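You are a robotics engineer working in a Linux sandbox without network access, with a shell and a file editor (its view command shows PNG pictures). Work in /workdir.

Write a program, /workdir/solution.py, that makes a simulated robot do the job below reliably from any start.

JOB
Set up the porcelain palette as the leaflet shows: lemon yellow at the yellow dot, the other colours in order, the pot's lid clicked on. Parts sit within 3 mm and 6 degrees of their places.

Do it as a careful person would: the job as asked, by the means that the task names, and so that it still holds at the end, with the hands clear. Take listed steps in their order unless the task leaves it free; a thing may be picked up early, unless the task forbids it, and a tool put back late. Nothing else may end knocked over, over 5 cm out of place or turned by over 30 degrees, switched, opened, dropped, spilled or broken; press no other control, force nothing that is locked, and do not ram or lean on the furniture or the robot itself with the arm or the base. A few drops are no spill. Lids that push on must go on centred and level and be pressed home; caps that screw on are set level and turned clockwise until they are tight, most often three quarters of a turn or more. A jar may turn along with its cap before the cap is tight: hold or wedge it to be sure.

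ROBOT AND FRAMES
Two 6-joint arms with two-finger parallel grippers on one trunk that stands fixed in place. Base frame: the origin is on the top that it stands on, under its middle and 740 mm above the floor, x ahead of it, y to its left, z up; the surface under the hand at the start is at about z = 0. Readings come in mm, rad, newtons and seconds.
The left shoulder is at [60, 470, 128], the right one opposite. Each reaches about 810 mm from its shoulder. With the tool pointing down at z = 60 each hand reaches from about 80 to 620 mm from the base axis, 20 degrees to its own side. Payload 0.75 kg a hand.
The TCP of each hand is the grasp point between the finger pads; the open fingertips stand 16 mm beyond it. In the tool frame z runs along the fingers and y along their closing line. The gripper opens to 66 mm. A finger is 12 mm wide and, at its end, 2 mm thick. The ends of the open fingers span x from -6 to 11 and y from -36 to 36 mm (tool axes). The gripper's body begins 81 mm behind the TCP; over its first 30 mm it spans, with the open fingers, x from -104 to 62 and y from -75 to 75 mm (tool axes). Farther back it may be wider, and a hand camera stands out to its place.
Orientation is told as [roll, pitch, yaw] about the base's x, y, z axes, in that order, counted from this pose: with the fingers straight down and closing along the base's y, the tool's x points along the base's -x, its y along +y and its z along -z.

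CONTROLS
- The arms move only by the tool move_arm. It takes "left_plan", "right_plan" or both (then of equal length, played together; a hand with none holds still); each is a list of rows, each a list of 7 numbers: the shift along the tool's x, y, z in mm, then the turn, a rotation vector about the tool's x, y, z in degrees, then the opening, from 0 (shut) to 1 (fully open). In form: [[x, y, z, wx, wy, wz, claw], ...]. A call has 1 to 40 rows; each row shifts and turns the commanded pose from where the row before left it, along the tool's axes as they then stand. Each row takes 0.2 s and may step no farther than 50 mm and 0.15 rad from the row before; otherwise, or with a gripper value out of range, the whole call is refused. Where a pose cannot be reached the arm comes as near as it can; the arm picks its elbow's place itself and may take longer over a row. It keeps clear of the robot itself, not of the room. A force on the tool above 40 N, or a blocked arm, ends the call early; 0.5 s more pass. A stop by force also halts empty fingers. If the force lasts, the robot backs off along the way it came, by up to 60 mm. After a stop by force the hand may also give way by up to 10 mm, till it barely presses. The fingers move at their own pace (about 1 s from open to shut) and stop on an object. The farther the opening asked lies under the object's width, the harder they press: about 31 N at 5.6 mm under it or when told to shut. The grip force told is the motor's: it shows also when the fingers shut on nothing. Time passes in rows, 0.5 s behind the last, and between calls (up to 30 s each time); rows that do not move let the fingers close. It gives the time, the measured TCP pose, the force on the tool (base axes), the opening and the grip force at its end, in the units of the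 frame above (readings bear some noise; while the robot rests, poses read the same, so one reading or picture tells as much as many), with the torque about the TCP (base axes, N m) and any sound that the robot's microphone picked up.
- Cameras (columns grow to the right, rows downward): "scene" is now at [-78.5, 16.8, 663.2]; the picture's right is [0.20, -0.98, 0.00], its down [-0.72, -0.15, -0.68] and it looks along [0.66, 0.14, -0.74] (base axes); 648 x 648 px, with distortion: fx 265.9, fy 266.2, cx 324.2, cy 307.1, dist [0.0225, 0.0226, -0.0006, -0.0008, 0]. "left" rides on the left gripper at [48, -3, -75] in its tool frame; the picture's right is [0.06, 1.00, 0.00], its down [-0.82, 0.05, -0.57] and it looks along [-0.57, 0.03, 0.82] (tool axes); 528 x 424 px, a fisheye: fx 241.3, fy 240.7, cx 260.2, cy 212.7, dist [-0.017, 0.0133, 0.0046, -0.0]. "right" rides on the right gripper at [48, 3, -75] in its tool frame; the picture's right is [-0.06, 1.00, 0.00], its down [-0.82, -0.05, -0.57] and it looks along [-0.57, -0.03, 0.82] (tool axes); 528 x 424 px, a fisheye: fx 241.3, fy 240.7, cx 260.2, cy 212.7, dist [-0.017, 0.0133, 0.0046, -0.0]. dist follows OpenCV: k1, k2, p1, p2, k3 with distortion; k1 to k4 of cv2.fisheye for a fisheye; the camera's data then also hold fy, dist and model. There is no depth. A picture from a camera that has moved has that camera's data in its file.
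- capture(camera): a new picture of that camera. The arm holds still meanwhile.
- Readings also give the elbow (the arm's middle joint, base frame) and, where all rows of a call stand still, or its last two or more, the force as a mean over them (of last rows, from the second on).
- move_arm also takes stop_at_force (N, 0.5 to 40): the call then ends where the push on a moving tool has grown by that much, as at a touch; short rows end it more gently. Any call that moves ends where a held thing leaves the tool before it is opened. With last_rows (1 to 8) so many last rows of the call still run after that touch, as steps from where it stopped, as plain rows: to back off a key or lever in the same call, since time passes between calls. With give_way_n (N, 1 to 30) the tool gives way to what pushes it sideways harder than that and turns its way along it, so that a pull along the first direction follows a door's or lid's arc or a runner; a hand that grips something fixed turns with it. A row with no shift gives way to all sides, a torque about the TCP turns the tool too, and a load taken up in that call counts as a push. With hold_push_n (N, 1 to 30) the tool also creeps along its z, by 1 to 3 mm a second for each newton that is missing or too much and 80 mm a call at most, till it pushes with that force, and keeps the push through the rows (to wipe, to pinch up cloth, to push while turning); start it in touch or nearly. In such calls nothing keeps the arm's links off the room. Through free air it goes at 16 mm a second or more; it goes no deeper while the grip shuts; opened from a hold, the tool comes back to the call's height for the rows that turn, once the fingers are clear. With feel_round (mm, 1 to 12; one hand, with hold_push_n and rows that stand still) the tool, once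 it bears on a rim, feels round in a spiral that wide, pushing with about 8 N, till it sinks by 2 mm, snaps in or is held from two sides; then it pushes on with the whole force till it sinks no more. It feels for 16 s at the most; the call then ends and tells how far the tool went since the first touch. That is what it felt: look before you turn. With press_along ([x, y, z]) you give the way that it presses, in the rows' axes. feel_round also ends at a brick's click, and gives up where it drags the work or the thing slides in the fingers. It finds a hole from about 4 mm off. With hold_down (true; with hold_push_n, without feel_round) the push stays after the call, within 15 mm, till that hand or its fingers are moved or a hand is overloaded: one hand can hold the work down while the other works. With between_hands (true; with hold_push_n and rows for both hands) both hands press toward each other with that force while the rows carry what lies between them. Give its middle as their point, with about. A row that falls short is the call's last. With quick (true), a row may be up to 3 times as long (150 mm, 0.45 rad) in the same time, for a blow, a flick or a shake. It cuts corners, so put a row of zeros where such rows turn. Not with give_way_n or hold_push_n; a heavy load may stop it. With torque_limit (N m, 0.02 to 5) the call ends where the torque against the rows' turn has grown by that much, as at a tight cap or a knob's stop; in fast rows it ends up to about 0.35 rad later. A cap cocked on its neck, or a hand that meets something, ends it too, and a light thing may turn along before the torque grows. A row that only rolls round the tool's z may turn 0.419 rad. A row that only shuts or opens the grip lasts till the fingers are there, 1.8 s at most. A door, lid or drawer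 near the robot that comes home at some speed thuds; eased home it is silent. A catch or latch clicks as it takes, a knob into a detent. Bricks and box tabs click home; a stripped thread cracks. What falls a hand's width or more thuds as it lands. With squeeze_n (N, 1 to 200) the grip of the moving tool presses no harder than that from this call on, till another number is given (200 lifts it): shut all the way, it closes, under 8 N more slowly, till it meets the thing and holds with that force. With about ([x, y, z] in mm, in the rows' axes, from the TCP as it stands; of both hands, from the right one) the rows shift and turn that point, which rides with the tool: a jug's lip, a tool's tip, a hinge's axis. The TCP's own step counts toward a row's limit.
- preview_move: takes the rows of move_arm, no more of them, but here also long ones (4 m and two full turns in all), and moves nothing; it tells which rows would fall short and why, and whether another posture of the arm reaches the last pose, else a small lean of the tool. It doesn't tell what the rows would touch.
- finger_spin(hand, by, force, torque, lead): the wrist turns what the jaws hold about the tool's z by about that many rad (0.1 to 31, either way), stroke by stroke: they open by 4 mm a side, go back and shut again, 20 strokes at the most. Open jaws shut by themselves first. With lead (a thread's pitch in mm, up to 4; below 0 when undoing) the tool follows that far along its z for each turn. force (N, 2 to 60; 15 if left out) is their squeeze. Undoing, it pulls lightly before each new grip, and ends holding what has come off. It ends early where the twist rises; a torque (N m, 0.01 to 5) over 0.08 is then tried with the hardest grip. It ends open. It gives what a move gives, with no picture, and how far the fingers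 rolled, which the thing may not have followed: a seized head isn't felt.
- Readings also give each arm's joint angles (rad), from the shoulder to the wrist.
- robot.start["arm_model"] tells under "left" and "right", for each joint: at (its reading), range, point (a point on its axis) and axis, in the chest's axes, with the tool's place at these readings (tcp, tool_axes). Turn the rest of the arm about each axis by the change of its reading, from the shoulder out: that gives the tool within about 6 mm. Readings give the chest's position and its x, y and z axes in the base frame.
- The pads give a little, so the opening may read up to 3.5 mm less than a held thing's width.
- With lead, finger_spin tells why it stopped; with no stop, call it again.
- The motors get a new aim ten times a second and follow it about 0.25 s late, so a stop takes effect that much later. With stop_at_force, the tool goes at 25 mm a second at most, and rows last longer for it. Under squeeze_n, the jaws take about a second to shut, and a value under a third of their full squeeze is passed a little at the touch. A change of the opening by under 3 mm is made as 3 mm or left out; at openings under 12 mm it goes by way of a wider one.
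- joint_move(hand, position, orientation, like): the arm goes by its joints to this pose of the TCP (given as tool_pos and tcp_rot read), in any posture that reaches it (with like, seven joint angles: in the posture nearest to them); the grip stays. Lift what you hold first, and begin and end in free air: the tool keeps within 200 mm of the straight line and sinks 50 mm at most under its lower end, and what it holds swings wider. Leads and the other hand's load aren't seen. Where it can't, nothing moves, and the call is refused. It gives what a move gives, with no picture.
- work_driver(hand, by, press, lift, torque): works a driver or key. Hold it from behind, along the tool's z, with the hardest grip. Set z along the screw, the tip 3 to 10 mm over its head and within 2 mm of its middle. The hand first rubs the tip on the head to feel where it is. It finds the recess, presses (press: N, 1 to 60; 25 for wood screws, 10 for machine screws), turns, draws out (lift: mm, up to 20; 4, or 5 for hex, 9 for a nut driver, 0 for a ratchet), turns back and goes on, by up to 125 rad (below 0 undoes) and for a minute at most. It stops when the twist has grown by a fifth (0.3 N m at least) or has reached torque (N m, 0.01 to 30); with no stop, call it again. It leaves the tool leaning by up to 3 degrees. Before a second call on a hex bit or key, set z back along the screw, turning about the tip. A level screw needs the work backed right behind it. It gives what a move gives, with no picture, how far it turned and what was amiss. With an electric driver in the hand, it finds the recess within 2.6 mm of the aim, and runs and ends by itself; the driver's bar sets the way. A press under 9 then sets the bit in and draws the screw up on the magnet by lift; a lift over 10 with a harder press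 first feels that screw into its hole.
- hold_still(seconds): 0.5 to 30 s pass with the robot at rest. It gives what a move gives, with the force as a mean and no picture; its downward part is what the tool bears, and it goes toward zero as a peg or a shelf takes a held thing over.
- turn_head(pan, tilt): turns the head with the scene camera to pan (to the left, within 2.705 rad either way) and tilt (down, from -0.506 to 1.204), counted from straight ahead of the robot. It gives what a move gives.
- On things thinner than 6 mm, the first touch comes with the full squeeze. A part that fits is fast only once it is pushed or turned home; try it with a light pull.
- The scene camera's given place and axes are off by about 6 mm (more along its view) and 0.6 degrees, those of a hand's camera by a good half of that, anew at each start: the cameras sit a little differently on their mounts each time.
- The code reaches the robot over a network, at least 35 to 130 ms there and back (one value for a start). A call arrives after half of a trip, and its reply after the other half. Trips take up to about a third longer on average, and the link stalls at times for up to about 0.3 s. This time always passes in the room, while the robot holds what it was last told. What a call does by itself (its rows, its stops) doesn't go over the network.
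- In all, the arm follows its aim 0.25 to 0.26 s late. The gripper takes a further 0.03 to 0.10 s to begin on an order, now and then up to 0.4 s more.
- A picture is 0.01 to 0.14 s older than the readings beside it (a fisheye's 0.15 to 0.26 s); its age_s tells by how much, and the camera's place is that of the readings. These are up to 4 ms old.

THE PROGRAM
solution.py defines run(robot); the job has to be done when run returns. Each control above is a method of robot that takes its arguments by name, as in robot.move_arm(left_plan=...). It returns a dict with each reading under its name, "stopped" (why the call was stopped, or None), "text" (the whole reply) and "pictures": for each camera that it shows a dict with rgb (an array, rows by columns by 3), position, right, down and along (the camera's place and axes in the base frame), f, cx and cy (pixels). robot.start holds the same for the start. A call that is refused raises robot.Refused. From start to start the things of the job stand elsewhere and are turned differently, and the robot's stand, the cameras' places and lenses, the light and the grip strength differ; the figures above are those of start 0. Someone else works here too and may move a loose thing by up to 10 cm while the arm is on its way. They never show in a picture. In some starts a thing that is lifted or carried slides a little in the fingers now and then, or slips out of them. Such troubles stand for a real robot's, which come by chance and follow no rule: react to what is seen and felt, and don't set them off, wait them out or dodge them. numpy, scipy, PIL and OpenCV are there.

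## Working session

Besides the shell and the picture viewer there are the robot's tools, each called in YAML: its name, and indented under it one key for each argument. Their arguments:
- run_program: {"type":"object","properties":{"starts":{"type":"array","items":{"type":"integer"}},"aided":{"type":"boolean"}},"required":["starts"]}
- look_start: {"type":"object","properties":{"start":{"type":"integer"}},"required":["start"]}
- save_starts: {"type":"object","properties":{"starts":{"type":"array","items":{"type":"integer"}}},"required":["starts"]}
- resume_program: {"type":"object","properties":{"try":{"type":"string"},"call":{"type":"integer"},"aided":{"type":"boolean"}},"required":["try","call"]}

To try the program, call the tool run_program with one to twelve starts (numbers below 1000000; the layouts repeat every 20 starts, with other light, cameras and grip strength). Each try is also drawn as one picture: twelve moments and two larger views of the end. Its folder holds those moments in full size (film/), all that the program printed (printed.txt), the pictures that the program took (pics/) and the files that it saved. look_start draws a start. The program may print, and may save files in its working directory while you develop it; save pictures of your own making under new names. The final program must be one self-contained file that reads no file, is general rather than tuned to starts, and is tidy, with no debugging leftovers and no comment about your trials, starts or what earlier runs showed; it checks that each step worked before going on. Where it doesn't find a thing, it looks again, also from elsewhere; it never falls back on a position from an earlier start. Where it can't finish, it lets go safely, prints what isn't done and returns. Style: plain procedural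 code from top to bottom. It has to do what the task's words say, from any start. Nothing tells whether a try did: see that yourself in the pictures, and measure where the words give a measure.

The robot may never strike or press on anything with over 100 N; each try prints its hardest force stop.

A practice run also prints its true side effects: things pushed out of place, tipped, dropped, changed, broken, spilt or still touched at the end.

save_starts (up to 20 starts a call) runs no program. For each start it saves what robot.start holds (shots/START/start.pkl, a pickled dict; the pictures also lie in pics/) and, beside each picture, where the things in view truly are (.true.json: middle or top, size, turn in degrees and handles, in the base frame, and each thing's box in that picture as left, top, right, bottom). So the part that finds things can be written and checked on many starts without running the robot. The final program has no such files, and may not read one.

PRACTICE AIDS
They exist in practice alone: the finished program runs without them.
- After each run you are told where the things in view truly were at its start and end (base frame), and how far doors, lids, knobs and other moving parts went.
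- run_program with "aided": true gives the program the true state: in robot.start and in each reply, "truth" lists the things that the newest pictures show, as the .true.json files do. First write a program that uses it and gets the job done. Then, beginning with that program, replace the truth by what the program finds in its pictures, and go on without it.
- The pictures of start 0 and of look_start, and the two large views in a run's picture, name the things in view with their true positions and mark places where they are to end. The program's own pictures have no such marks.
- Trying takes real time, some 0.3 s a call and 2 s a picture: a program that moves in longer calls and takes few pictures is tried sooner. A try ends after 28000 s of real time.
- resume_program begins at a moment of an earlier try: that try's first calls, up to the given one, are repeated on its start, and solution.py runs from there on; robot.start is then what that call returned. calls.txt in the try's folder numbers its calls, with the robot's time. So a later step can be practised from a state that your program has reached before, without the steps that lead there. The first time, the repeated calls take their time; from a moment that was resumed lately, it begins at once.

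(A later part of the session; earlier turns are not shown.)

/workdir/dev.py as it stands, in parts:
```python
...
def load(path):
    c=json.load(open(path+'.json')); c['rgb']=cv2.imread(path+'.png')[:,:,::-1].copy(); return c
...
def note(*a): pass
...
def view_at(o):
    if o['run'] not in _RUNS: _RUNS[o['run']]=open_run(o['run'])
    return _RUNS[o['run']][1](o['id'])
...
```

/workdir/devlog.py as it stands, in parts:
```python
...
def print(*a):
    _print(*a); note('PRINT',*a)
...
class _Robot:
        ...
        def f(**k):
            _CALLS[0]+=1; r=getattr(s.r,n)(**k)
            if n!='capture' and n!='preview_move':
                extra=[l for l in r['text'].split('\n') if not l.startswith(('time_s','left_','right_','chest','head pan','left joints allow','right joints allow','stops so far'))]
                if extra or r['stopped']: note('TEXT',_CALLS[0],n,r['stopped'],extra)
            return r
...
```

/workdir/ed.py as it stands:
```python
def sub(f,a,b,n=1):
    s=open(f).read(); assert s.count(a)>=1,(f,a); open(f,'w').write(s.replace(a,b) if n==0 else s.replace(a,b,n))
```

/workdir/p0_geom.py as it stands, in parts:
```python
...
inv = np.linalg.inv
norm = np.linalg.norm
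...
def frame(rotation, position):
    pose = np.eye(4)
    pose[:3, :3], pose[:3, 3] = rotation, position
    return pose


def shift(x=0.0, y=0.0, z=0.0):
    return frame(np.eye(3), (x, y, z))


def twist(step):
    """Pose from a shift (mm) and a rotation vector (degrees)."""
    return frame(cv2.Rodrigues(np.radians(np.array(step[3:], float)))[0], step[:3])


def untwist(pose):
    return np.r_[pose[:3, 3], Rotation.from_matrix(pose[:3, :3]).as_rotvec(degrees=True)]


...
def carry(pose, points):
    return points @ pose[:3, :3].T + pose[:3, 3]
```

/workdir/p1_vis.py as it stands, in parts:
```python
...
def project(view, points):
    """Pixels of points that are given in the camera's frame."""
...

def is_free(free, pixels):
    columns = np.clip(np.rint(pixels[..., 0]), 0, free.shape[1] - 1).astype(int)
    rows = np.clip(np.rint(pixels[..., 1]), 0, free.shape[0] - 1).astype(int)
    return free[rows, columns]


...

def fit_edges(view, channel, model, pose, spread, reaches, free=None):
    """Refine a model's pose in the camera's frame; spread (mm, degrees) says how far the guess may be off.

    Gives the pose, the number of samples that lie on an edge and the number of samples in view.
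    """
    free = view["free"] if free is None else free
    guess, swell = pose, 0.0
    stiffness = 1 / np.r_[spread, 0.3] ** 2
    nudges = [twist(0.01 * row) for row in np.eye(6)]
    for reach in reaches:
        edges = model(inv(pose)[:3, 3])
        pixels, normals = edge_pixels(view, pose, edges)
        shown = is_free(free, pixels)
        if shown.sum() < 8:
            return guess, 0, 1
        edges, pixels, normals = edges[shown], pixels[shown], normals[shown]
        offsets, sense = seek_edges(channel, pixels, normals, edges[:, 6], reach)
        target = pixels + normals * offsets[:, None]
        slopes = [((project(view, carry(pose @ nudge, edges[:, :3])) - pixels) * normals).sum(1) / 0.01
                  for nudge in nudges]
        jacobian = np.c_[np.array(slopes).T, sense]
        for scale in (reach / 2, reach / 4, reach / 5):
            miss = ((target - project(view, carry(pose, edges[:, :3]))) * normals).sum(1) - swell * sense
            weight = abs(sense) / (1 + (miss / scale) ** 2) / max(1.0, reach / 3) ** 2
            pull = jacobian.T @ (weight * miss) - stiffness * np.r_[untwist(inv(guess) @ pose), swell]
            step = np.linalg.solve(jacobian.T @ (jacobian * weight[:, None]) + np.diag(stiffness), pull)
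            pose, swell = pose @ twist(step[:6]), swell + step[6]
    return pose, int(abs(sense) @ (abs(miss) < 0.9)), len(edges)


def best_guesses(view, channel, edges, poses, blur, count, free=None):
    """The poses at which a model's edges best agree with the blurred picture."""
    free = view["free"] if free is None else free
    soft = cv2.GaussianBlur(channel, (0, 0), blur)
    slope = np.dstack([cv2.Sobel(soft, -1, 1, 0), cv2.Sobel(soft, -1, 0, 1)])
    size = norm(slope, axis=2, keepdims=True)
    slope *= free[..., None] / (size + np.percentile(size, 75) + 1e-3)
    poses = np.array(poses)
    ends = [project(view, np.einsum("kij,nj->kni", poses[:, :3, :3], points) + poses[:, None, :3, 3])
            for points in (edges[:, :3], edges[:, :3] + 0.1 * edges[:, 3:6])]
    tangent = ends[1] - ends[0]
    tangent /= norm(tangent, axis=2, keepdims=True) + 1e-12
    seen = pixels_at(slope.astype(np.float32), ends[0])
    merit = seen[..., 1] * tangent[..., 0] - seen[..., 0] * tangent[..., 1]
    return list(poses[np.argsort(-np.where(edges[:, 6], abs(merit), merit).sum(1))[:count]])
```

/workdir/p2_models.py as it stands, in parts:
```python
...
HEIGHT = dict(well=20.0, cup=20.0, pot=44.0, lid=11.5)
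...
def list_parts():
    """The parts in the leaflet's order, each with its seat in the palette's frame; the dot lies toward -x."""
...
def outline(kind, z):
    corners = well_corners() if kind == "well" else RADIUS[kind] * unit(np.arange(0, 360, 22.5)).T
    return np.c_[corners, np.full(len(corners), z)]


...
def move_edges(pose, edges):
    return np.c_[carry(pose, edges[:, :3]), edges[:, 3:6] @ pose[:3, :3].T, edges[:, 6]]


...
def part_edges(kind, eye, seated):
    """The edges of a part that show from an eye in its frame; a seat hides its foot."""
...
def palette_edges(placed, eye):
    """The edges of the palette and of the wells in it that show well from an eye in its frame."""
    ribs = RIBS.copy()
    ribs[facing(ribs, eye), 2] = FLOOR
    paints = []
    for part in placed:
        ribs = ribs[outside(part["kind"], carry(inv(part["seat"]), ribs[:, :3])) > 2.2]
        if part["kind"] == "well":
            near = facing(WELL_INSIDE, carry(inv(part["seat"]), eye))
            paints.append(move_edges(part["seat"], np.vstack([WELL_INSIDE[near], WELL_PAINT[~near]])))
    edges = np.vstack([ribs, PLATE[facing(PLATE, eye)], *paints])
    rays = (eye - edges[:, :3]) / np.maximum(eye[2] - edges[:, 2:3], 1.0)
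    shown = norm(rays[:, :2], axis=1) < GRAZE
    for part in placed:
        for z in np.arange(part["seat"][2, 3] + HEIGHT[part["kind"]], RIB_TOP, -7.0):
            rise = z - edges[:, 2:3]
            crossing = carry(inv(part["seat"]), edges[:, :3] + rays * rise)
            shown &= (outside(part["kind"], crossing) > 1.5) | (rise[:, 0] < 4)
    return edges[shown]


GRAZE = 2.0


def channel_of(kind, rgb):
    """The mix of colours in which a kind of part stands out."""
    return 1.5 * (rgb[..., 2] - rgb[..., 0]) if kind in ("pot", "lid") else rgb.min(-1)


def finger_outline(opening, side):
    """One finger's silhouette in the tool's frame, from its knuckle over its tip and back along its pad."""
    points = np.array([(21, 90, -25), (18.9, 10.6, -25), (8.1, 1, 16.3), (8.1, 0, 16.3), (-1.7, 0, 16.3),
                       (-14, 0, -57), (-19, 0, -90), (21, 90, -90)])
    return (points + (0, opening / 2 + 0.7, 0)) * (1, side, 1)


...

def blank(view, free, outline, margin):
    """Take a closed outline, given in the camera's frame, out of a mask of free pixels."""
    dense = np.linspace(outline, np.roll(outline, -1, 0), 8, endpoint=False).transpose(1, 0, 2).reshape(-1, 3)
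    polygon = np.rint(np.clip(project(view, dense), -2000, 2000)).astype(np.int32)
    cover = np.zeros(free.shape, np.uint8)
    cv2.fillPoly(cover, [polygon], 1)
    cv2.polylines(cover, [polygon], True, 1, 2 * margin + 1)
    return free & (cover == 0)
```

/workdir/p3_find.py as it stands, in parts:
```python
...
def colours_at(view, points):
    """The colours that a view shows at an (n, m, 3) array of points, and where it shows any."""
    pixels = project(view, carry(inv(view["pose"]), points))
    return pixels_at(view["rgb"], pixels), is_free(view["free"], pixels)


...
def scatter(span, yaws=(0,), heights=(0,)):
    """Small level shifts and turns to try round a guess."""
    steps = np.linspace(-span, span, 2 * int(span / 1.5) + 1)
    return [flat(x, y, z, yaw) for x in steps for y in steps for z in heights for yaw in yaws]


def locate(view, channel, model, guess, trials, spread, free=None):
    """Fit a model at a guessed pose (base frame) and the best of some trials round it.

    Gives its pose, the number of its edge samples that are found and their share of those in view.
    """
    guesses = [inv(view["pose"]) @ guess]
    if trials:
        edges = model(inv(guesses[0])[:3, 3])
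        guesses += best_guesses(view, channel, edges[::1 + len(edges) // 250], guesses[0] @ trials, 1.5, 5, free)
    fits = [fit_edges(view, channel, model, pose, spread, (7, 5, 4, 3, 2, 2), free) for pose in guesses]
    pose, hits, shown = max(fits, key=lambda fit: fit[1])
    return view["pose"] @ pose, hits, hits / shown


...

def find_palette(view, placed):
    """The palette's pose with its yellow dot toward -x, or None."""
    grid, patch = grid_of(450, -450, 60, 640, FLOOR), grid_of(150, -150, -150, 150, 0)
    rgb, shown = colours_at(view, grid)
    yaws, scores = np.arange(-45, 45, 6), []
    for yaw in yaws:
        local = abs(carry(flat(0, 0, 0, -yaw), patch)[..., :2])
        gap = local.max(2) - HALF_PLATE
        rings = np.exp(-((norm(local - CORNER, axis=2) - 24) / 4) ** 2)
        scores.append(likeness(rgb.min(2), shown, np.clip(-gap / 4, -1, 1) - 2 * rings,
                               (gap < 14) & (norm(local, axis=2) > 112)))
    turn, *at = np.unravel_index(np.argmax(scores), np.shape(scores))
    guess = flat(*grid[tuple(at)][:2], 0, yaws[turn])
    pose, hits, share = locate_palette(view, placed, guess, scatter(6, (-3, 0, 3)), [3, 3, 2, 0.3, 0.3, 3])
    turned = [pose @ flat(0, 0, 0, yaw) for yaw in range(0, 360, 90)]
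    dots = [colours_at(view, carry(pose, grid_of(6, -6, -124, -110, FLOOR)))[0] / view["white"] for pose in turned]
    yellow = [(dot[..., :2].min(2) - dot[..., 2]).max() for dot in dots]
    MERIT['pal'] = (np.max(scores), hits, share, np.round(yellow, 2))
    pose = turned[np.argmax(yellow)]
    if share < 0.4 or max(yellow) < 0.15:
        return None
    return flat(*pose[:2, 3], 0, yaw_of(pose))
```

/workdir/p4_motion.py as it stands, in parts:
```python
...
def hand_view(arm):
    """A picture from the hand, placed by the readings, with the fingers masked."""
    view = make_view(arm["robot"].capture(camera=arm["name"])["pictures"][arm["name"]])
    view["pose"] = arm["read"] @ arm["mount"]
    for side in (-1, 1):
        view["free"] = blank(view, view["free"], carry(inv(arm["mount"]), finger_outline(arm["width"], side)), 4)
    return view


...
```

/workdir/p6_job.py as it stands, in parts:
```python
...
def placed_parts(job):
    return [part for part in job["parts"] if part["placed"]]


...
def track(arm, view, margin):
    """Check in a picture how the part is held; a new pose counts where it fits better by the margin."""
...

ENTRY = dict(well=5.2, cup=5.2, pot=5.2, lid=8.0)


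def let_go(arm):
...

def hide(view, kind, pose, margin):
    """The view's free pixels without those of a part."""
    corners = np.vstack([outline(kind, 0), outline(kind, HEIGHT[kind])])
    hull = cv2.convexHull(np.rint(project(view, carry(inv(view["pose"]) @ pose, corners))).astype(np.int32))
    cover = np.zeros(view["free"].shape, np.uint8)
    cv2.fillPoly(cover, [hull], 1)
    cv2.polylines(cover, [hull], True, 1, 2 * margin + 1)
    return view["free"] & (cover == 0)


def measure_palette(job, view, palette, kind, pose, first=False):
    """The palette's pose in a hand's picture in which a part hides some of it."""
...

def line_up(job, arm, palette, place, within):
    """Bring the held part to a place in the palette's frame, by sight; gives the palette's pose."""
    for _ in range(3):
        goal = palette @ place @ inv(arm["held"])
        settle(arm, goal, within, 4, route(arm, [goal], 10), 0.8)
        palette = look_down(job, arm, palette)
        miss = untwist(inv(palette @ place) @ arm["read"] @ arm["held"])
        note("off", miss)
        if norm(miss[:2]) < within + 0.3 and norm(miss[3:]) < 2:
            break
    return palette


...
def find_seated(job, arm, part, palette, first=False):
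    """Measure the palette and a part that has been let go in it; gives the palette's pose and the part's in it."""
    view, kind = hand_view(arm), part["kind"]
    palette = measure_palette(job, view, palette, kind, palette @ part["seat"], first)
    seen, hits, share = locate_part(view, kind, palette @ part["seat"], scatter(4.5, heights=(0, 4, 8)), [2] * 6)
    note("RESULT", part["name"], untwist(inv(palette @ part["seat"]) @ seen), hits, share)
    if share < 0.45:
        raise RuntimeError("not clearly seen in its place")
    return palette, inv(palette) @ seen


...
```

```bash
cd /workdir && cat devlog.py dev.py ed.py ctx.sh mkpal.py t31.py mkset.py t23.py t27.py t18.py
```

```text
import pickle as _pickle, time as _time
_LOG=[];_TXT=[];_CALLS=[0]
np.set_printoptions(precision=1,suppress=True,linewidth=200)
def note(*a):
    _TXT.append(' '.join(f'{x:.2f}' if isinstance(x,float) else str(x) for x in a)); _LOG.append(('note',a))
_print=print
def print(*a):
    _print(*a); note('PRINT',*a)
_make_view=make_view
def make_view(p):
    v=_make_view(p); v['id']=len([l for l in _LOG if l[0]=='view']); _LOG.append(('view',{k:x for k,x in p.items() if k!='rgb'})); _TXT.append(f"#view {v['id']} call {_CALLS[0]}"); return v
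_hand_view=hand_view
def hand_view(arm):
    v=_hand_view(arm); _LOG.append(('hand',v['id'],arm['name'],arm['read'],arm['mount'],arm['width'])); return v
_locate_part=locate_part
def locate_part(view,kind,guess,*a,**k):
    r=_locate_part(view,kind,guess,*a,**k); _LOG.append(('part',view['id'],kind,guess,r)); return r
_locate_palette=locate_palette
def locate_palette(view,placed,guess,*a,**k):
    r=_locate_palette(view,placed,guess,*a,**k); _LOG.append(('palette',view['id'],[p['name'] for p in placed],guess,r)); return r
class _Robot:
    def __init__(s,r): s.r=r; s.start=r.start; s.Refused=r.Refused
    def __getattr__(s,n):
        def f(**k):
            _CALLS[0]+=1; r=getattr(s.r,n)(**k)
            if n!='capture' and n!='preview_move':
                extra=[l for l in r['text'].split('\n') if not l.startswith(('time_s','left_','right_','chest','head pan','left joints allow','right joints allow','stops so far'))]
                if extra or r['stopped']: note('TEXT',_CALLS[0],n,r['stopped'],extra)
            return r
        return f
_run=run
def run(robot):
    try: _run(_Robot(robot))
    finally:
        open('notes.txt','w').write('\n'.join(_TXT)+'\n'); _pickle.dump(_LOG,open('log.pkl','wb'))
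import json,pickle,glob,sys,os,time
from mont import mont
for f in sorted(glob.glob('/workdir/p[0-9]_*.py')): exec(compile(open(f).read(),f,'exec'))
np.set_printoptions(precision=2,suppress=True,linewidth=170)
def load(path):
    c=json.load(open(path+'.json')); c['rgb']=cv2.imread(path+'.png')[:,:,::-1].copy(); return c
def draw(v,uv,s=3,col=(0,0,255),im=None,r=5):
    if im is None: im=cv2.resize(np.clip(v['rgb'],0,255).astype(np.uint8)[:,:,::-1],None,fx=s,fy=s,interpolation=cv2.INTER_CUBIC)
    for p in uv: cv2.circle(im,tuple(np.round(((p+.5)*s-.5)*4).astype(int)),r,col,-1,cv2.LINE_AA,2)
    return im
def geofit(items,model,g,free,reach=2,rounds=3,least=2.):
    """items: [view,channel,pose,freemask]; refines geometry g and poses."""
    from scipy.optimize import least_squares
    for _ in range(rounds):
        M=[]
        for it in items:
            v,ch,T=it[:3];eye=inv(T)[:3,3];E=model(g,eye,it);uv,n=edge_pixels(v,T,E);d,ok=seek_edges(ch,uv,n,E[:,6],reach);ok=ok!=0;ok&=is_free(it[3],uv);M.append((eye,ok,uv+n*d[:,None],n))
        def r1(gg,it,m,x): return (((project(it[0],carry(it[2]@twist(x),model(gg,m[0],it)[:,:3]))-m[2])*m[3]).sum(1))[m[1]]
        X=np.zeros((len(items),6))
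        for k in range(6):
            H=np.eye(len(free))*1e-3;b=np.zeros(len(free));keep=[]
            for it,m,x in zip(items,M,X):
                r=r1(g,it,m,x);w=1/(1+(r/(reach/4))**2)
                A=np.array([(r1(g,it,m,x+e*1e-3)-r)/1e-3 for e in np.eye(6)]).T
                B=np.array([(r1({**g,f:g[f]+1e-3},it,m,x)-r)/1e-3 for f in free]).T
                pri=np.diag(1/np.array(it[4],float)**2); x0=untwist(inv(it[5])@it[2]@twist(x))
                Hi=inv(A.T@(A*w[:,None])+pri);C=A.T@(B*w[:,None]);a=A.T@(w*r)+pri@x0
                H+=B.T@(B*w[:,None])-C.T@Hi@C;b+=B.T@(w*r)-C.T@Hi@a;keep.append((Hi,C,a,r))
            dg=-np.linalg.solve(H,b)
            for f,d in zip(free,dg): g[f]+=d
            for x,(Hi,C,a,r) in zip(X,keep): x-=Hi@(a+C@dg)
        for it,x in zip(items,X): it[2]=it[2]@twist(x)
    r=np.concatenate([k[3] for k in keep])
    print({k:round(float(x),2) for k,x in g.items()},'med',np.median(abs(r)).round(3),'n',len(r),'sd',np.sqrt(np.diag(inv(H)))*.3)
def locate0(v,ch,model,T,span,spread,blur,step=1.5,yaws=(-4,0,4),free=None,thin=1):
    r=np.arange(-span,span+.1,step)
    G=best_guesses(v,ch,model(inv(T)[:3,3])[::thin],[T@flat(a,b,0,c) for a in r for b in r for c in yaws],blur,5,free)
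    return max((fit_edges(v,ch,model,p,spread,(7,5,4,3,2,2),free) for p in G),key=lambda f:f[1])
def view_of(l,base):
    v=make_view(base); v['rgb']=l[5].astype(np.float32); v['pose']=l[2]@l[3]
    for side in(-1,1): v['free']=blank(v,v['free'],carry(inv(l[3]),finger_outline(l[4],side)),4)
    return v
def crop(v,uv,s=3,half=80,r=4):
    c=np.clip(uv.mean(0).astype(int),half,(v['rgb'].shape[1]-half,v['rgb'].shape[0]-half))
    return draw(v,uv,s,r=r)[(c[1]-half)*s:(c[1]+half)*s,(c[0]-half)*s:(c[0]+half)*s]
def note(*a): pass
def open_run(name):
    d=glob.glob(f'/workdir/runs/{name}*')[0]; L=pickle.load(open(d+'/log.pkl','rb'))
    files=[f for f in sorted(glob.glob(d+'/pics/*.png'),key=lambda f:int(os.path.basename(f).split('_')[0])) if not os.path.basename(f).startswith('000')]
    V=[l[1] for l in L if l[0]=='view'];H={l[1]:l for l in L if l[0]=='hand'}
    assert len(V)==len(files),(len(V),len(files))
    def view(i):
        v=make_view(dict(V[i],rgb=cv2.imread(files[i])[:,:,::-1]))
        if i in H:
            _,_,name,read,mount,width=H[i];v['pose']=read@mount;v['read']=read;v['mount']=mount;v['width']=width
            for side in(-1,1): v['free']=blank(v,v['free'],carry(inv(mount),finger_outline(width,side)),4)
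        return v
    return L,view
def show(L,view,ids,s=2,half=110,cols=4,pal=False,out='v/a.png'):
    ims=[]
    for i in ids:
        v=view(i);uv=[]
        for l in L:
            if l[0]=='part' and l[1]==i:
                T=inv(v['pose'])@l[4][0];uv.append(edge_pixels(v,T,part_edges(l[2],inv(T)[:3,3],False))[0])
        if half and uv: im=crop(v,np.vstack(uv),s,half,3)
        else: im=cv2.resize(draw(v,np.vstack(uv) if uv else [],1,r=2),None,fx=s*(2*half/528 if half else 1),fy=s*(2*half/528 if half else 1))
        im=np.ascontiguousarray(im);cv2.putText(im,str(i),(5,20),0,.7,(0,255,0),2);ims.append(im)
    mont(ims,out,cols)

def show2(items,s=3,half=75,cols=4,out='v/a.png',which=-1,gain=True):
    """items: (run, view id); overlays the chosen logged part fit; green = on an edge"""
    ims=[];cache={}
    for it in items:
        r,i=it[:2]
        if r not in cache: cache[r]=open_run(r)
        L,view=cache[r];v=view(i);ls=[l for l in L if l[0]=='part' and l[1]==i]
        l=ls[it[2] if len(it)>2 else which];T=inv(v['pose'])@l[4][0];E=part_edges(l[2],inv(T)[:3,3],False);uv,n=edge_pixels(v,T,E)
        d,ok=seek_edges(channel_of(l[2],v['rgb']),uv,n,E[:,6],2);ok=ok!=0;ok&=abs(d)<.9;fr=is_free(v['free'],uv)
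        im=draw(v,uv[ok&fr],s,(0,255,0),r=4);im=draw(v,uv[~ok&fr],s,(0,0,255),im,r=4)
        c=np.clip(uv.mean(0).astype(int),half,(v['rgb'].shape[1]-half,v['rgb'].shape[0]-half))
        im=np.ascontiguousarray(im[(c[1]-half)*s:(c[1]+half)*s,(c[0]-half)*s:(c[0]+half)*s]);cv2.putText(im,f'{r} {i}',(5,20),0,.6,(0,255,0),2);ims.append(im)
    mont(ims,out,cols)

_RUNS={}
def view_at(o):
    if o['run'] not in _RUNS: _RUNS[o['run']]=open_run(o['run'])
    return _RUNS[o['run']][1](o['id'])
def overlay(v,kind,pose,edges,s=3,half=80,label='',ch=None):
    T=inv(v['pose'])@pose;uv,n=edge_pixels(v,T,edges);fr=is_free(v['free'],uv)
    im=draw(v,uv[fr],s,(0,255,0),r=4)
    c=np.clip(uv.mean(0).astype(int),half,(v['rgb'].shape[1]-half,v['rgb'].shape[0]-half))
    im=np.ascontiguousarray(im[(c[1]-half)*s:(c[1]+half)*s,(c[0]-half)*s:(c[0]+half)*s]);cv2.putText(im,label,(5,20),0,.6,(0,255,0),2);return im

def showpal(items,out='v/a.png',s=1.5,cols=3):
    ims=[]
    for r,i in items:
        v=view_at(dict(run=r,id=i));L=_RUNS[r][0];l=[l for l in L if l[0]=='palette' and l[1]==i][-1]
        placed=[p for p in list_parts() if p['name'] in l[2]];T=inv(v['pose'])@l[4][0];E=palette_edges(placed,inv(T)[:3,3])
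        uv,n=edge_pixels(v,T,E);d,ok=seek_edges(v['rgb'].min(2),uv,n,E[:,6],2);ok=(ok!=0)&(abs(d)<.9);fr=is_free(v['free'],uv)
        im=draw(v,uv[ok&fr],s,(0,255,0),r=5);im=draw(v,uv[~ok&fr],s,(0,0,255),im,r=5);cv2.putText(im,f'{r} {i}',(5,20),0,.6,(0,255,0),2);ims.append(im)
    mont(ims,out,cols)
def sub(f,a,b,n=1):
    s=open(f).read(); assert s.count(a)>=1,(f,a); open(f,'w').write(s.replace(a,b) if n==0 else s.replace(a,b,n))
# usage: ctx.sh run "part name"
grep -v "^settle" runs/$1/notes.txt | awk -v p="===== $2" '/^=====/{on=($0==p)} on' | sed 's/(np.float32.*float32))//' | cut -c1-${3:-170}
from dev import *
out=[]
P={p['name']:p for p in list_parts()}
for r in sys.argv[1:]:
    L,view=open_run(r);H={l[1]:l for l in L if l[0]=='hand'};lastpart=None;n=0
    for k,l in enumerate(L):
        if l[0]=='part': lastpart=l
        if l[0]=='note' and l[1][0]=='=====': name=l[1][1]
        if l[0]=='note' and l[1][0]=='gripped': n=0
        if l[0]=='palette' and l[1] in H:
            held=lastpart[1]==l[1]
            out.append(dict(run=r,id=l[1],name=name,placed=l[2],guess=l[3],old=l[4],first=n==0,hide=lastpart[3] if held else l[3]@P[name]['seat']));n+=1
pickle.dump(out,open('pal.pkl','wb'));print(len(out))
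from t30 import *
X=pickle.load(open('palref.pkl','rb'));X=[o for k,o in enumerate(X) if P[o['name']]['kind']!='well' or k%2==0]
SP=np.array([5,5,5,3,3,3.])
def search(v,pl,fr,pv,g,trials,blur,top,hop,reaches,rounds=2):
    E=move_edges(inv(pv),palette_edges(pl,carry(pv@inv(g),np.zeros(3))));E=E[is_free(fr,project(v,carry(g,E[:,:3])))] if VIS else E
    G=[g]+best_guesses(v,v['rgb'].min(2),E[::1+len(E)//250],g@trials,blur,top,fr)
    best=max((fit(v,pl,fr,pv,p,SP,reaches) for p in G),key=lambda f:f[1]);n=len(G)
    for _ in range(rounds if hop else 0):
        f=max((fit(v,pl,fr,pv,best[0]@twist(s*SP*hop),SP,reaches) for s in np.r_[np.eye(6),-np.eye(6)]),key=lambda f:f[1]);n+=12
        if f[1]<=best[1]*1.03: break
        best=f
    return best,n
R0=(7,5,4,3,2,2);R1=(14,10,7,5,3,2,2)
old=np.array(scatter(24,(-4,0,4)));r=np.random.default_rng(0)
rand=np.array([twist(x) for x in r.normal(size=(4000,6))*[9,9,4,1.5,1.5,2.5]])
C=dict(A=(old,1.5,5,0,R0),A1=(old,1.5,5,0,R1),B=(old,1.5,5,.8,R0),C=(rand,2.5,8,0,R0),C1=(rand,2.5,8,0,R1),C2=(rand,4,8,0,R1),C3=(rand,2.5,8,.8,R1),C4=(rand,2.5,16,0,R1))
VIS=True
for name in sys.argv[1:]:
    rng=np.random.default_rng(2);bad=[];t=time.time();N=0
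    for o in X:
        v,pl,fr=prep(o);pv=shift(*P[o['name']]['seat'][:3,3]);ref=inv(v['pose'])@o['ref']
        for k in range(2):
            b,n=search(v,pl,fr,pv,ref@twist(rng.normal(size=6)*[7,7,3,1.5,1.5,2]),*C[name]);d=untwist(inv(ref)@b[0]);N+=n
            if norm(d[:2])>1 or abs(d[2])>1.5: bad.append((o['name'],round(float(norm(d[:3])),1),round(b[1]/b[2],2)))
    print(name,len(bad),'of',2*len(X),bad,round((time.time()-t)/2/len(X),2),N/2/len(X),flush=True)
# builds a data set of logged part fits: (run, view id, tag, kind, name, reference pose, guess)
from dev import *
out=[]
for r in sys.argv[1:]:
    L,view=open_run(r);name=None;last=[];held=None;pal=None;H={l[1]:l for l in L if l[0]=='hand'};n=0
    for k,l in enumerate(L):
        if l[0]=='view': last=[]
        if l[0]=='part': last.append(l)
        if l[0]=='palette': pal=l
        if l[0]=='note':
            t=l[1][0]
            if t=='=====': name=l[1][1]
            if t=='gripped': held=None
            if t in('first','second'): out.append(dict(run=r,id=last[-1][1],tag=t,kind=last[-1][2],name=name,ref=last[-1][4][0],guess=last[-1][3],old=last[-1][4]))
            if t=='held':
                i=last[0][1];tag='lift' if held is None else 'held'
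                if held is None: held=inv(H[i][3])@last[1][4][0];lift=i
                out.append(dict(run=r,id=i,tag=tag,kind=last[0][2],name=name,ref=H[i][3]@held,guess=last[0][3],old=last[1][4],lift=lift))
            if t=='RESULT': out.append(dict(run=r,id=last[-1][1],tag='seat',kind=last[-1][2],name=name,ref=last[-1][3],guess=last[-1][3],old=last[-1][4]))
pickle.dump(out,open('set.pkl','wb'))
import collections;print(collections.Counter((o['tag'],o['kind']) for o in out))
from dev import *
S=pickle.load(open('set.pkl','rb'))
def stats(tag,kind,fn,n=120):
    X=[o for o in S if o['tag']==tag and o['kind']==kind];X=X[::max(1,len(X)//n)]
    R=np.array([fn(o) for o in X]);return X,R
lifts={}
def lift_pose(o):
    k=(o['run'],o['lift'])
    if k not in lifts:
        l=[x for x in S if x['run']==o['run'] and x['id']==o['lift'] and x['tag']=='lift'][0];v=view_at(l)
        lifts[k]=inv(v['pose'])@locate_part(v,o['kind'],l['old'][0],[],[2]*6)[0]
    return lifts[k]
def held(o):
    v=view_at(o);ref=v['pose']@lift_pose(o)
    a=locate_part(v,o['kind'],ref,[],[.02]*6);b=locate_part(v,o['kind'],ref,[],[2]*6)
    return [*untwist(inv(ref)@b[0]),a[2],b[2]]
def seat(o):
    v=view_at(o);ref=o['ref']
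    k=dict(seated=True) if 'seated' in locate_part.__code__.co_varnames else {}
    b=locate_part(v,o['kind'],ref,scatter(4.5, heights=(0, 4, 8)),[2]*6,**k);a=locate_part(v,o['kind'],ref,scatter(1.5),[.7,.7,.4,.3,.3,1],**k)
    return [*untwist(inv(ref)@b[0]),a[2],b[2]]
def free(o):
    v=view_at(o);ref=o['ref']
    b=locate_part(v,o['kind'],o['guess'],scatter(6, (-4, 0, 4) if o['kind'] == "well" else (0,), (-5, 0, 5)),[5,5,8,4,4,6])
    return [*untwist(inv(ref)@b[0]),o['old'][2],b[2]]
def report(tag,kind,fn,n=100):
    X,R=stats(tag,kind,fn,n)
    print(tag,kind,len(X),'mean',R[:,:6].mean(0),'sd',R[:,:6].std(0),'p95',np.percentile(abs(R[:,:6]),95,axis=0),'shares',np.percentile(R[:,6],[0,5,50]),np.percentile(R[:,7],[0,5,50]),'ratio',np.percentile(R[:,6]/R[:,7],[0,5,50]),flush=True)
    return X,R
if __name__=='__main__':
    np.set_printoptions(precision=2,linewidth=300)
    for kind in('well','cup'):
        report('held',kind,held);report('seat',kind,seat);report('first',kind,free,50)
from t23 import *
np.set_printoptions(precision=1,linewidth=300)
import collections
G=collections.defaultdict(list)
for o in S:
    if o['tag']=='held': G[o['run'],o['lift']].append(o)
for k,os_ in G.items():
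    if max(norm((inv(o['ref'])@o['old'][0])[:3,3]) for o in os_)<2.5: continue
    print(k,os_[0]['name'])
    for o in os_:
        v=view_at(o);ref=v['pose']@lift_pose(o);held=inv(v['read'])@ref;res=[]
        for turn in(0,-8,8):
            tr=[inv(held)@twist([x,0,10+z,0,turn,0])@shift(z=-10)@held for x in np.arange(-6,6.1,1.5) for z in np.arange(-3,11,1.5)]
            p,h,s=locate_part(v,o['kind'],ref@tr[0]@inv(tr[0]),tr,[2,1,2,1,2,1]);d=untwist(inv(ref)@p);res.append(f'{d} {h}')
        print('  ',o['id'],v['width'],*res,sep=' | ')
from dev import *
parts=list_parts();worst={};t0=time.time()
for n in range(0,40):
    v=make_view(load(f'shots/{n}/pics/000_scene'));T=json.load(open(f'shots/{n}/pics/000_scene.true.json'))
    T=T if isinstance(T,list) else T['things']
    MERIT.clear();f=find_parts(v,parts,WORKSPACE,TRAY,{},[])
    for p in parts:
        if p['name'] in f: worst.setdefault(p['kind'],[]).append(round(float(MERIT[p['name']]),2))
        else: worst.setdefault('miss',[]).append((n,p['name']))
    for t in T[1:]:
        names=[p['name'] for p in parts if p['name'] in f and (t['name'].startswith(p['name']) or 'cup' in t['name'] and p['kind']=='cup')]
        d=min([norm(f[k][:2,3]-t['centre'][:2]) for k in names]+[999])
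        if d>18: print(n,t['name'],round(d))
for k,x in worst.items(): print(k,sorted(x)[:22])
print(time.time()-t0)
```

```bash
cd /workdir && cat t30.py t28.py; ls runs | tail -20; ls runs/025_start2; cat runs/025_start2/printed.txt
```

```text
from t28 import *
rng=np.random.default_rng(1)
X=[o for o in D if o['first']]
X=[o for k,o in enumerate(X) if P[o['name']]['kind']!='well' or k%3==0]
def fit(v,pl,fr,pivot,pose,spread,reaches=(7,5,4,3,2,2)):
    model=lambda eye: move_edges(inv(pivot),palette_edges(pl,carry(pivot,eye)))
    return fit_edges(v,v['rgb'].min(2),model,pose,spread,reaches,fr)
if __name__=='__main__':
    for o in X:
        v,pl,fr=prep(o);pv=shift(*P[o['name']]['seat'][:3,3]);g=inv(v['pose'])@o['old'][0]@pv;best=fit(v,pl,fr,pv,g,[5,5,5,3,3,3])
        for k in range(40):
            f=fit(v,pl,fr,pv,best[0]@twist(rng.normal(size=6)*[4,4,4,1.5,1.5,1.5]),[5,5,5,3,3,3])
            if f[1]>best[1]: best=f
        o['ref']=v['pose']@best[0];o['hits']=best[1:]
        d=untwist(inv(g)@best[0])
        if norm(d[:3])>1: print(o['run'],o['id'],o['name'],d,best[1:],o['old'][1:])
        o['err']=untwist(inv(o['ref'])@o['guess']@pv)
    print(np.std([o['err'] for o in X],0),abs(np.array([o['err'] for o in X])).max(0),len(X))
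    pickle.dump(X,open('palref.pkl','wb'))
from dev import *
import dev
D=pickle.load(open('pal.pkl','rb'));P={p['name']:p for p in list_parts()}
def prep(o):
    v=view_at(o);return v,[P[n] for n in o['placed']],hide(v,P[o['name']]['kind'],o['hide'],6)
if __name__=='__main__':
  for g in(9,2,1.5,1.2):
    dev.GRAZE=g;R=[];t=time.time()
    for o in D[::5]:
        v,pl,fr=prep(o);p,h,s=locate_palette(v,pl,o['old'][0],[],[2,2,2,1,1,1],fr);seat=P[o['name']]['seat']
        R.append((o['old'][2],s,h,norm((p@seat-o['old'][0]@seat)[:3,3])))
    print(g,np.percentile(R,[0,5,25,50,95,100],axis=0).T,time.time()-t)
009_start0
010_start0
012_start0
013_start0
014_start0
015_start3
016_start3
017_start3
018_start3
019_start3
020_start3
021_start3
022_start3
023_start0
023_start3
024_start3
025_start1
025_start2
025_start3
025_start4
calls.txt
film
film.png
log.pkl
notes.txt
pics
printed.txt
solution.py
violet: not clearly seen
turquoise: stopped in row 5 (left hand): the held thing left the tool; the commanded pose is now the measured one
sap green: stopped in row 14 (left hand): the held thing left the tool; the commanded pose is now the measured one
slate grey: does not sit in its place
slate grey: not clearly seen
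slate grey: not clearly seen
slate grey: no grip is free and within reach
The palette is set up.
```

```bash
cd /workdir && cat > e1.py <<'EOF'
from ed import sub
s=open('p3_find.py').read()
a=s.index('def locate(view');b=s.index('def find_palette')
s=s[:a]+'''def locate(view, channel, model, guess, trials, spread, coarse=False):
    """Fit a model at a guessed pose (base frame) and at the best of some trials round it.

    Gives its pose, the number of its edge samples that are found and their share of those in view.
    """
    guesses = [inv(view["pose"]) @ guess]
    edges = model(inv(guesses[0])[:3, 3])
    edges = edges[is_free(view, project(view, carry(guesses[0], edges[:, :3])))]
    if len(trials) and len(edges):
        guesses += best_guesses(view, channel, edges[::1 + len(edges) // 250], guesses[0] @ trials,
                                *((2.5, 8) if coarse else (1.5, 5)))
    fits = [fit_edges(view, channel, model, pose, spread, (14, 10) * coarse + (7, 5, 4, 3, 2, 2)) for pose in guesses]
    pose, hits, shown = max(fits, key=lambda fit: fit[1])
    return view["pose"] @ pose, hits, hits / shown


def locate_part(view, kind, guess, trials, spread, seated=False):
    spread = spread if kind == "well" else [*spread[:5], 0.01]
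    return locate(view, channel_of(kind, view["rgb"]), lambda eye: part_edges(kind, eye, seated), guess, trials, spread)


def locate_palette(view, placed, guess, pivot, trials, spread, coarse=False):
    """Fit the palette; trials and spread count about a pivot, which is a pose in its frame."""
    def model(eye):
        return move_edges(inv(pivot), palette_edges(placed, carry(pivot, eye)))

    pose, hits, share = locate(view, view["rgb"].min(2), model, guess @ pivot, trials, spread, coarse)
    return pose @ inv(pivot), hits, share


'''+s[b:]
s=s.replace('locate_palette(view, placed, guess, scatter(6, (-3, 0, 3))','locate_palette(view, placed, guess, shift(), scatter(6, (-3, 0, 3))')
s=s.replace('is_free(view["free"], pixels)','is_free(view, pixels)')
open('p3_find.py','w').write(s)
sub('p1_vis.py','''def is_free(free, pixels):
    columns''','''def is_free(view, pixels):
    free = view["free"]
    columns''')
sub('p1_vis.py','def fit_edges(view, channel, model, pose, spread, reaches, free=None):','def fit_edges(view, channel, model, pose, spread, reaches):')
sub('p1_vis.py','''    free = view["free"] if free is None else free
''','',0)
sub('p1_vis.py','shown = is_free(free, pixels)','shown = is_free(view, pixels)')
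sub('p1_vis.py','def best_guesses(view, channel, edges, poses, blur, count, free=None):','def best_guesses(view, channel, edges, poses, blur, count):')
sub('p1_vis.py','slope *= free[..., None]','slope *= view["free"][..., None]')
s=open('p2_models.py').read()
a=s.index('def blank(')
s=s[:a]+'''def without(view, polygon, margin):
    """A view in which a polygon of pixels and a margin round it are no longer free."""
    polygon = np.rint(np.clip(polygon, -2000, 2000)).astype(np.int32)
    cover = np.zeros(view["free"].shape, np.uint8)
    cv2.fillPoly(cover, [polygon], 1)
    cv2.polylines(cover, [polygon], True, 1, 2 * margin + 1)
    return dict(view, free=view["free"] & (cover == 0))


def without_fingers(view, mount, opening):
    for side in (-1, 1):
        corners = carry(inv(mount), finger_outline(opening, side))
        dense = np.linspace(corners, np.roll(corners, -1, 0), 8, endpoint=False, axis=1).reshape(-1, 3)
        view = without(view, project(view, dense), 4)
    return view


def without_part(view, kind, pose):
    corners = np.vstack([outline(kind, 0), outline(kind, HEIGHT[kind])])
    return without(view, cv2.convexHull(np.float32(project(view, carry(inv(view["pose"]) @ pose, corners)))), 6)


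'''
s=s.replace('''    shown = norm(rays[:, :2], axis=1) < GRAZE
''','''    shown = norm(rays[:, :2], axis=1) < 2.0
''').replace('''GRAZE = 2.0


''','')
open('p2_models.py','w').write(s)
sub('p4_motion.py','''    view["pose"] = arm["read"] @ arm["mount"]
    for side in (-1, 1):
        view["free"] = blank(view, view["free"], carry(inv(arm["mount"]), finger_outline(arm["width"], side)), 4)
    return view
''','''    return without_fingers(dict(view, pose=arm["read"] @ arm["mount"]), arm["mount"], arm["width"])
''')
s=open('p6_job.py').read()
a=s.index('def hide(');b=s.index('def line_up')
s=s[:a]+'''def measure_palette(job, view, palette, part, pose, first=False):
    """The palette's pose in a hand's picture in which a part, at a pose, hides some of it."""
    view, placed, pivot = without_part(view, part["kind"], pose), placed_parts(job), shift(*part["seat"][:3, 3])
    found, hits, share = locate_palette(view, placed, palette, pivot, scatter(3), [2, 2, 2, 1, 1, 1])
    if first or share < 0.7:
        other = locate_palette(view, placed, palette, pivot, WIDE_TRIALS, [5, 5, 5, 3, 3, 3], True)
        if other[1] > hits * (0.97 if first else 1.1):
            found, hits, share = other
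    note("palette", untwist(inv(palette @ pivot) @ found @ pivot), hits, share)
    if share < 0.45 or hits < 30:
        raise RuntimeError("the palette is not clearly seen")
    return found


def look_down(job, arm, palette, first=False):
    """Measure the held part and the palette in one picture; gives the palette's pose."""
    view = hand_view(arm)
    track(arm, view, 1.4)
    return measure_palette(job, view, palette, arm["part"], arm["read"] @ arm["held"], first)


'''+s[b:]
s=s.replace('''ENTRY = dict(well=5.2, cup=5.2, pot=5.2, lid=8.0)
''','''ENTRY = dict(well=5.2, cup=5.2, pot=5.2, lid=8.0)
WIDE_TRIALS = np.array([twist(step) for step in np.random.default_rng(0).normal(0, [9, 9, 4, 1.5, 1.5, 2.5], (4000, 6))])
''')
s=s.replace('measure_palette(job, view, palette, kind, palette @ part["seat"], first)','measure_palette(job, view, palette, part, palette @ part["seat"], first)')
open('p6_job.py','w').write(s)
s=open('dev.py').read()
s=s.replace('''            for side in(-1,1): v['free']=blank(v,v['free'],carry(inv(mount),finger_outline(width,side)),4)
        return v''','''            v=without_fingers(v,mount,width)
        return v''').replace("is_free(v['free'],","is_free(v,")
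open('dev.py','w').write(s)
EOF
python3 e1.py && cat > t32.py <<'EOF'
from dev import *
import dev
P={p['name']:p for p in list_parts()}
X=pickle.load(open('palref.pkl','rb'))
rng=np.random.default_rng(5);t=time.time();R=[]
log=[]
dev.note=lambda *a: log.append(a)
for o in X:
    v=view_at(o);part=P[o['name']];pv=shift(*part['seat'][:3,3]);job=dict(parts=[dict(p,placed=p['name'] in o['placed']) for p in P.values()])
    for g in (o['guess'],o['ref']@twist(rng.normal(size=6)*[7,7,3,1.5,1.5,2])@inv(pv)):
        try: f=measure_palette(job,v,g,part,o['hide'],True);d=untwist(inv(o['ref'])@f@pv)
        except RuntimeError: d=np.ones(6)*99
        R.append([*d,*log[-1][2:]])
        if norm(d[:2])>1 or abs(d[2])>1.5: print(o['run'],o['id'],o['name'],d,log[-1],o['hits'])
R=np.array(R);print(len(R),np.percentile(abs(R),[0,5,50,95,100],axis=0),(time.time()-t)/len(R))
EOF
(python3 t32.py > o1.txt 2>&1 &) ; python3 t18.py; sleep 5; cat o1.txt
```

```text
0 small mixing cup 164
5 small mixing cup 22
10 small mixing cup 21
11 small mixing cup 162
13 small mixing cup 19
13 small mixing cup 22
17 ochre paint well 18
17 scarlet paint well 19
17 burnt sienna paint well 18
17 small mixing cup 18
18 scarlet paint well 18
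18 small mixing cup 156
19 lemon yellow paint well 18
19 slate grey paint well 18
19 small mixing cup 26
19 small mixing cup 24
19 small mixing cup 24
23 small mixing cup 18
23 small mixing cup 19
24 scarlet paint well 18
24 small mixing cup 21
26 lemon yellow paint well 24
26 ochre paint well 20
26 orange paint well 24
26 scarlet paint well 19
26 rose paint well 21
26 violet paint well 20
26 ultramarine paint well 20
26 turquoise paint well 24
26 sap green paint well 23
26 burnt sienna paint well 18
26 slate grey paint well 26
26 lamp black paint well 20
26 small mixing cup 21
26 small mixing cup 22
26 small mixing cup 18
27 lemon yellow paint well 23
27 ochre paint well 19
27 orange paint well 21
27 scarlet paint well 21
27 ultramarine paint well 18
27 turquoise paint well 20
27 sap green paint well 20
27 slate grey paint well 25
27 lamp black paint well 21
27 small mixing cup 20
34 small mixing cup 167
36 small mixing cup 148
36 small mixing cup 18
37 orange paint well 20
37 slate grey paint well 22
37 small mixing cup 31
37 small mixing cup 21
38 small mixing cup 19
39 small mixing cup 162
well [0.52, 0.56, 0.57, 0.57, 0.6, 0.61, 0.64, 0.64, 0.65, 0.65, 0.67, 0.67, 0.68, 0.7, 0.71, 0.72, 0.72, 0.73, 0.73, 0.73, 0.73, 0.73]
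cup [0.64, 0.69, 0.7, 0.71, 0.72, 0.73, 0.74, 0.74, 0.76, 0.77, 0.77, 0.77, 0.77, 0.78, 0.78, 0.79, 0.8, 0.81, 0.81, 0.82, 0.82, 0.82]
pot [0.63, 0.64, 0.64, 0.65, 0.66, 0.68, 0.69, 0.69, 0.69, 0.7, 0.7, 0.7, 0.71, 0.71, 0.71, 0.71, 0.71, 0.71, 0.71, 0.71, 0.72, 0.72]
lid [0.96, 0.99, 0.99, 0.99, 0.99, 1.0, 1.0, 1.0, 1.0, 1.0, 1.0, 1.01, 1.01, 1.01, 1.01, 1.01, 1.01, 1.01, 1.01, 1.02, 1.02, 1.02]
68.52930092811584
106 [[  0.     0.     0.     0.     0.     0.   162.     0.68]
 [  0.     0.     0.     0.     0.     0.   190.25   0.71]
 [  0.01   0.01   0.02   0.01   0.01   0.   274.5    0.82]
 [  0.09   0.15   0.33   0.14   0.14   0.06 407.25   0.9 ]
 [  0.22   0.21   0.71   0.41   0.27   0.09 446.     0.93]] 0.593644733698863
```

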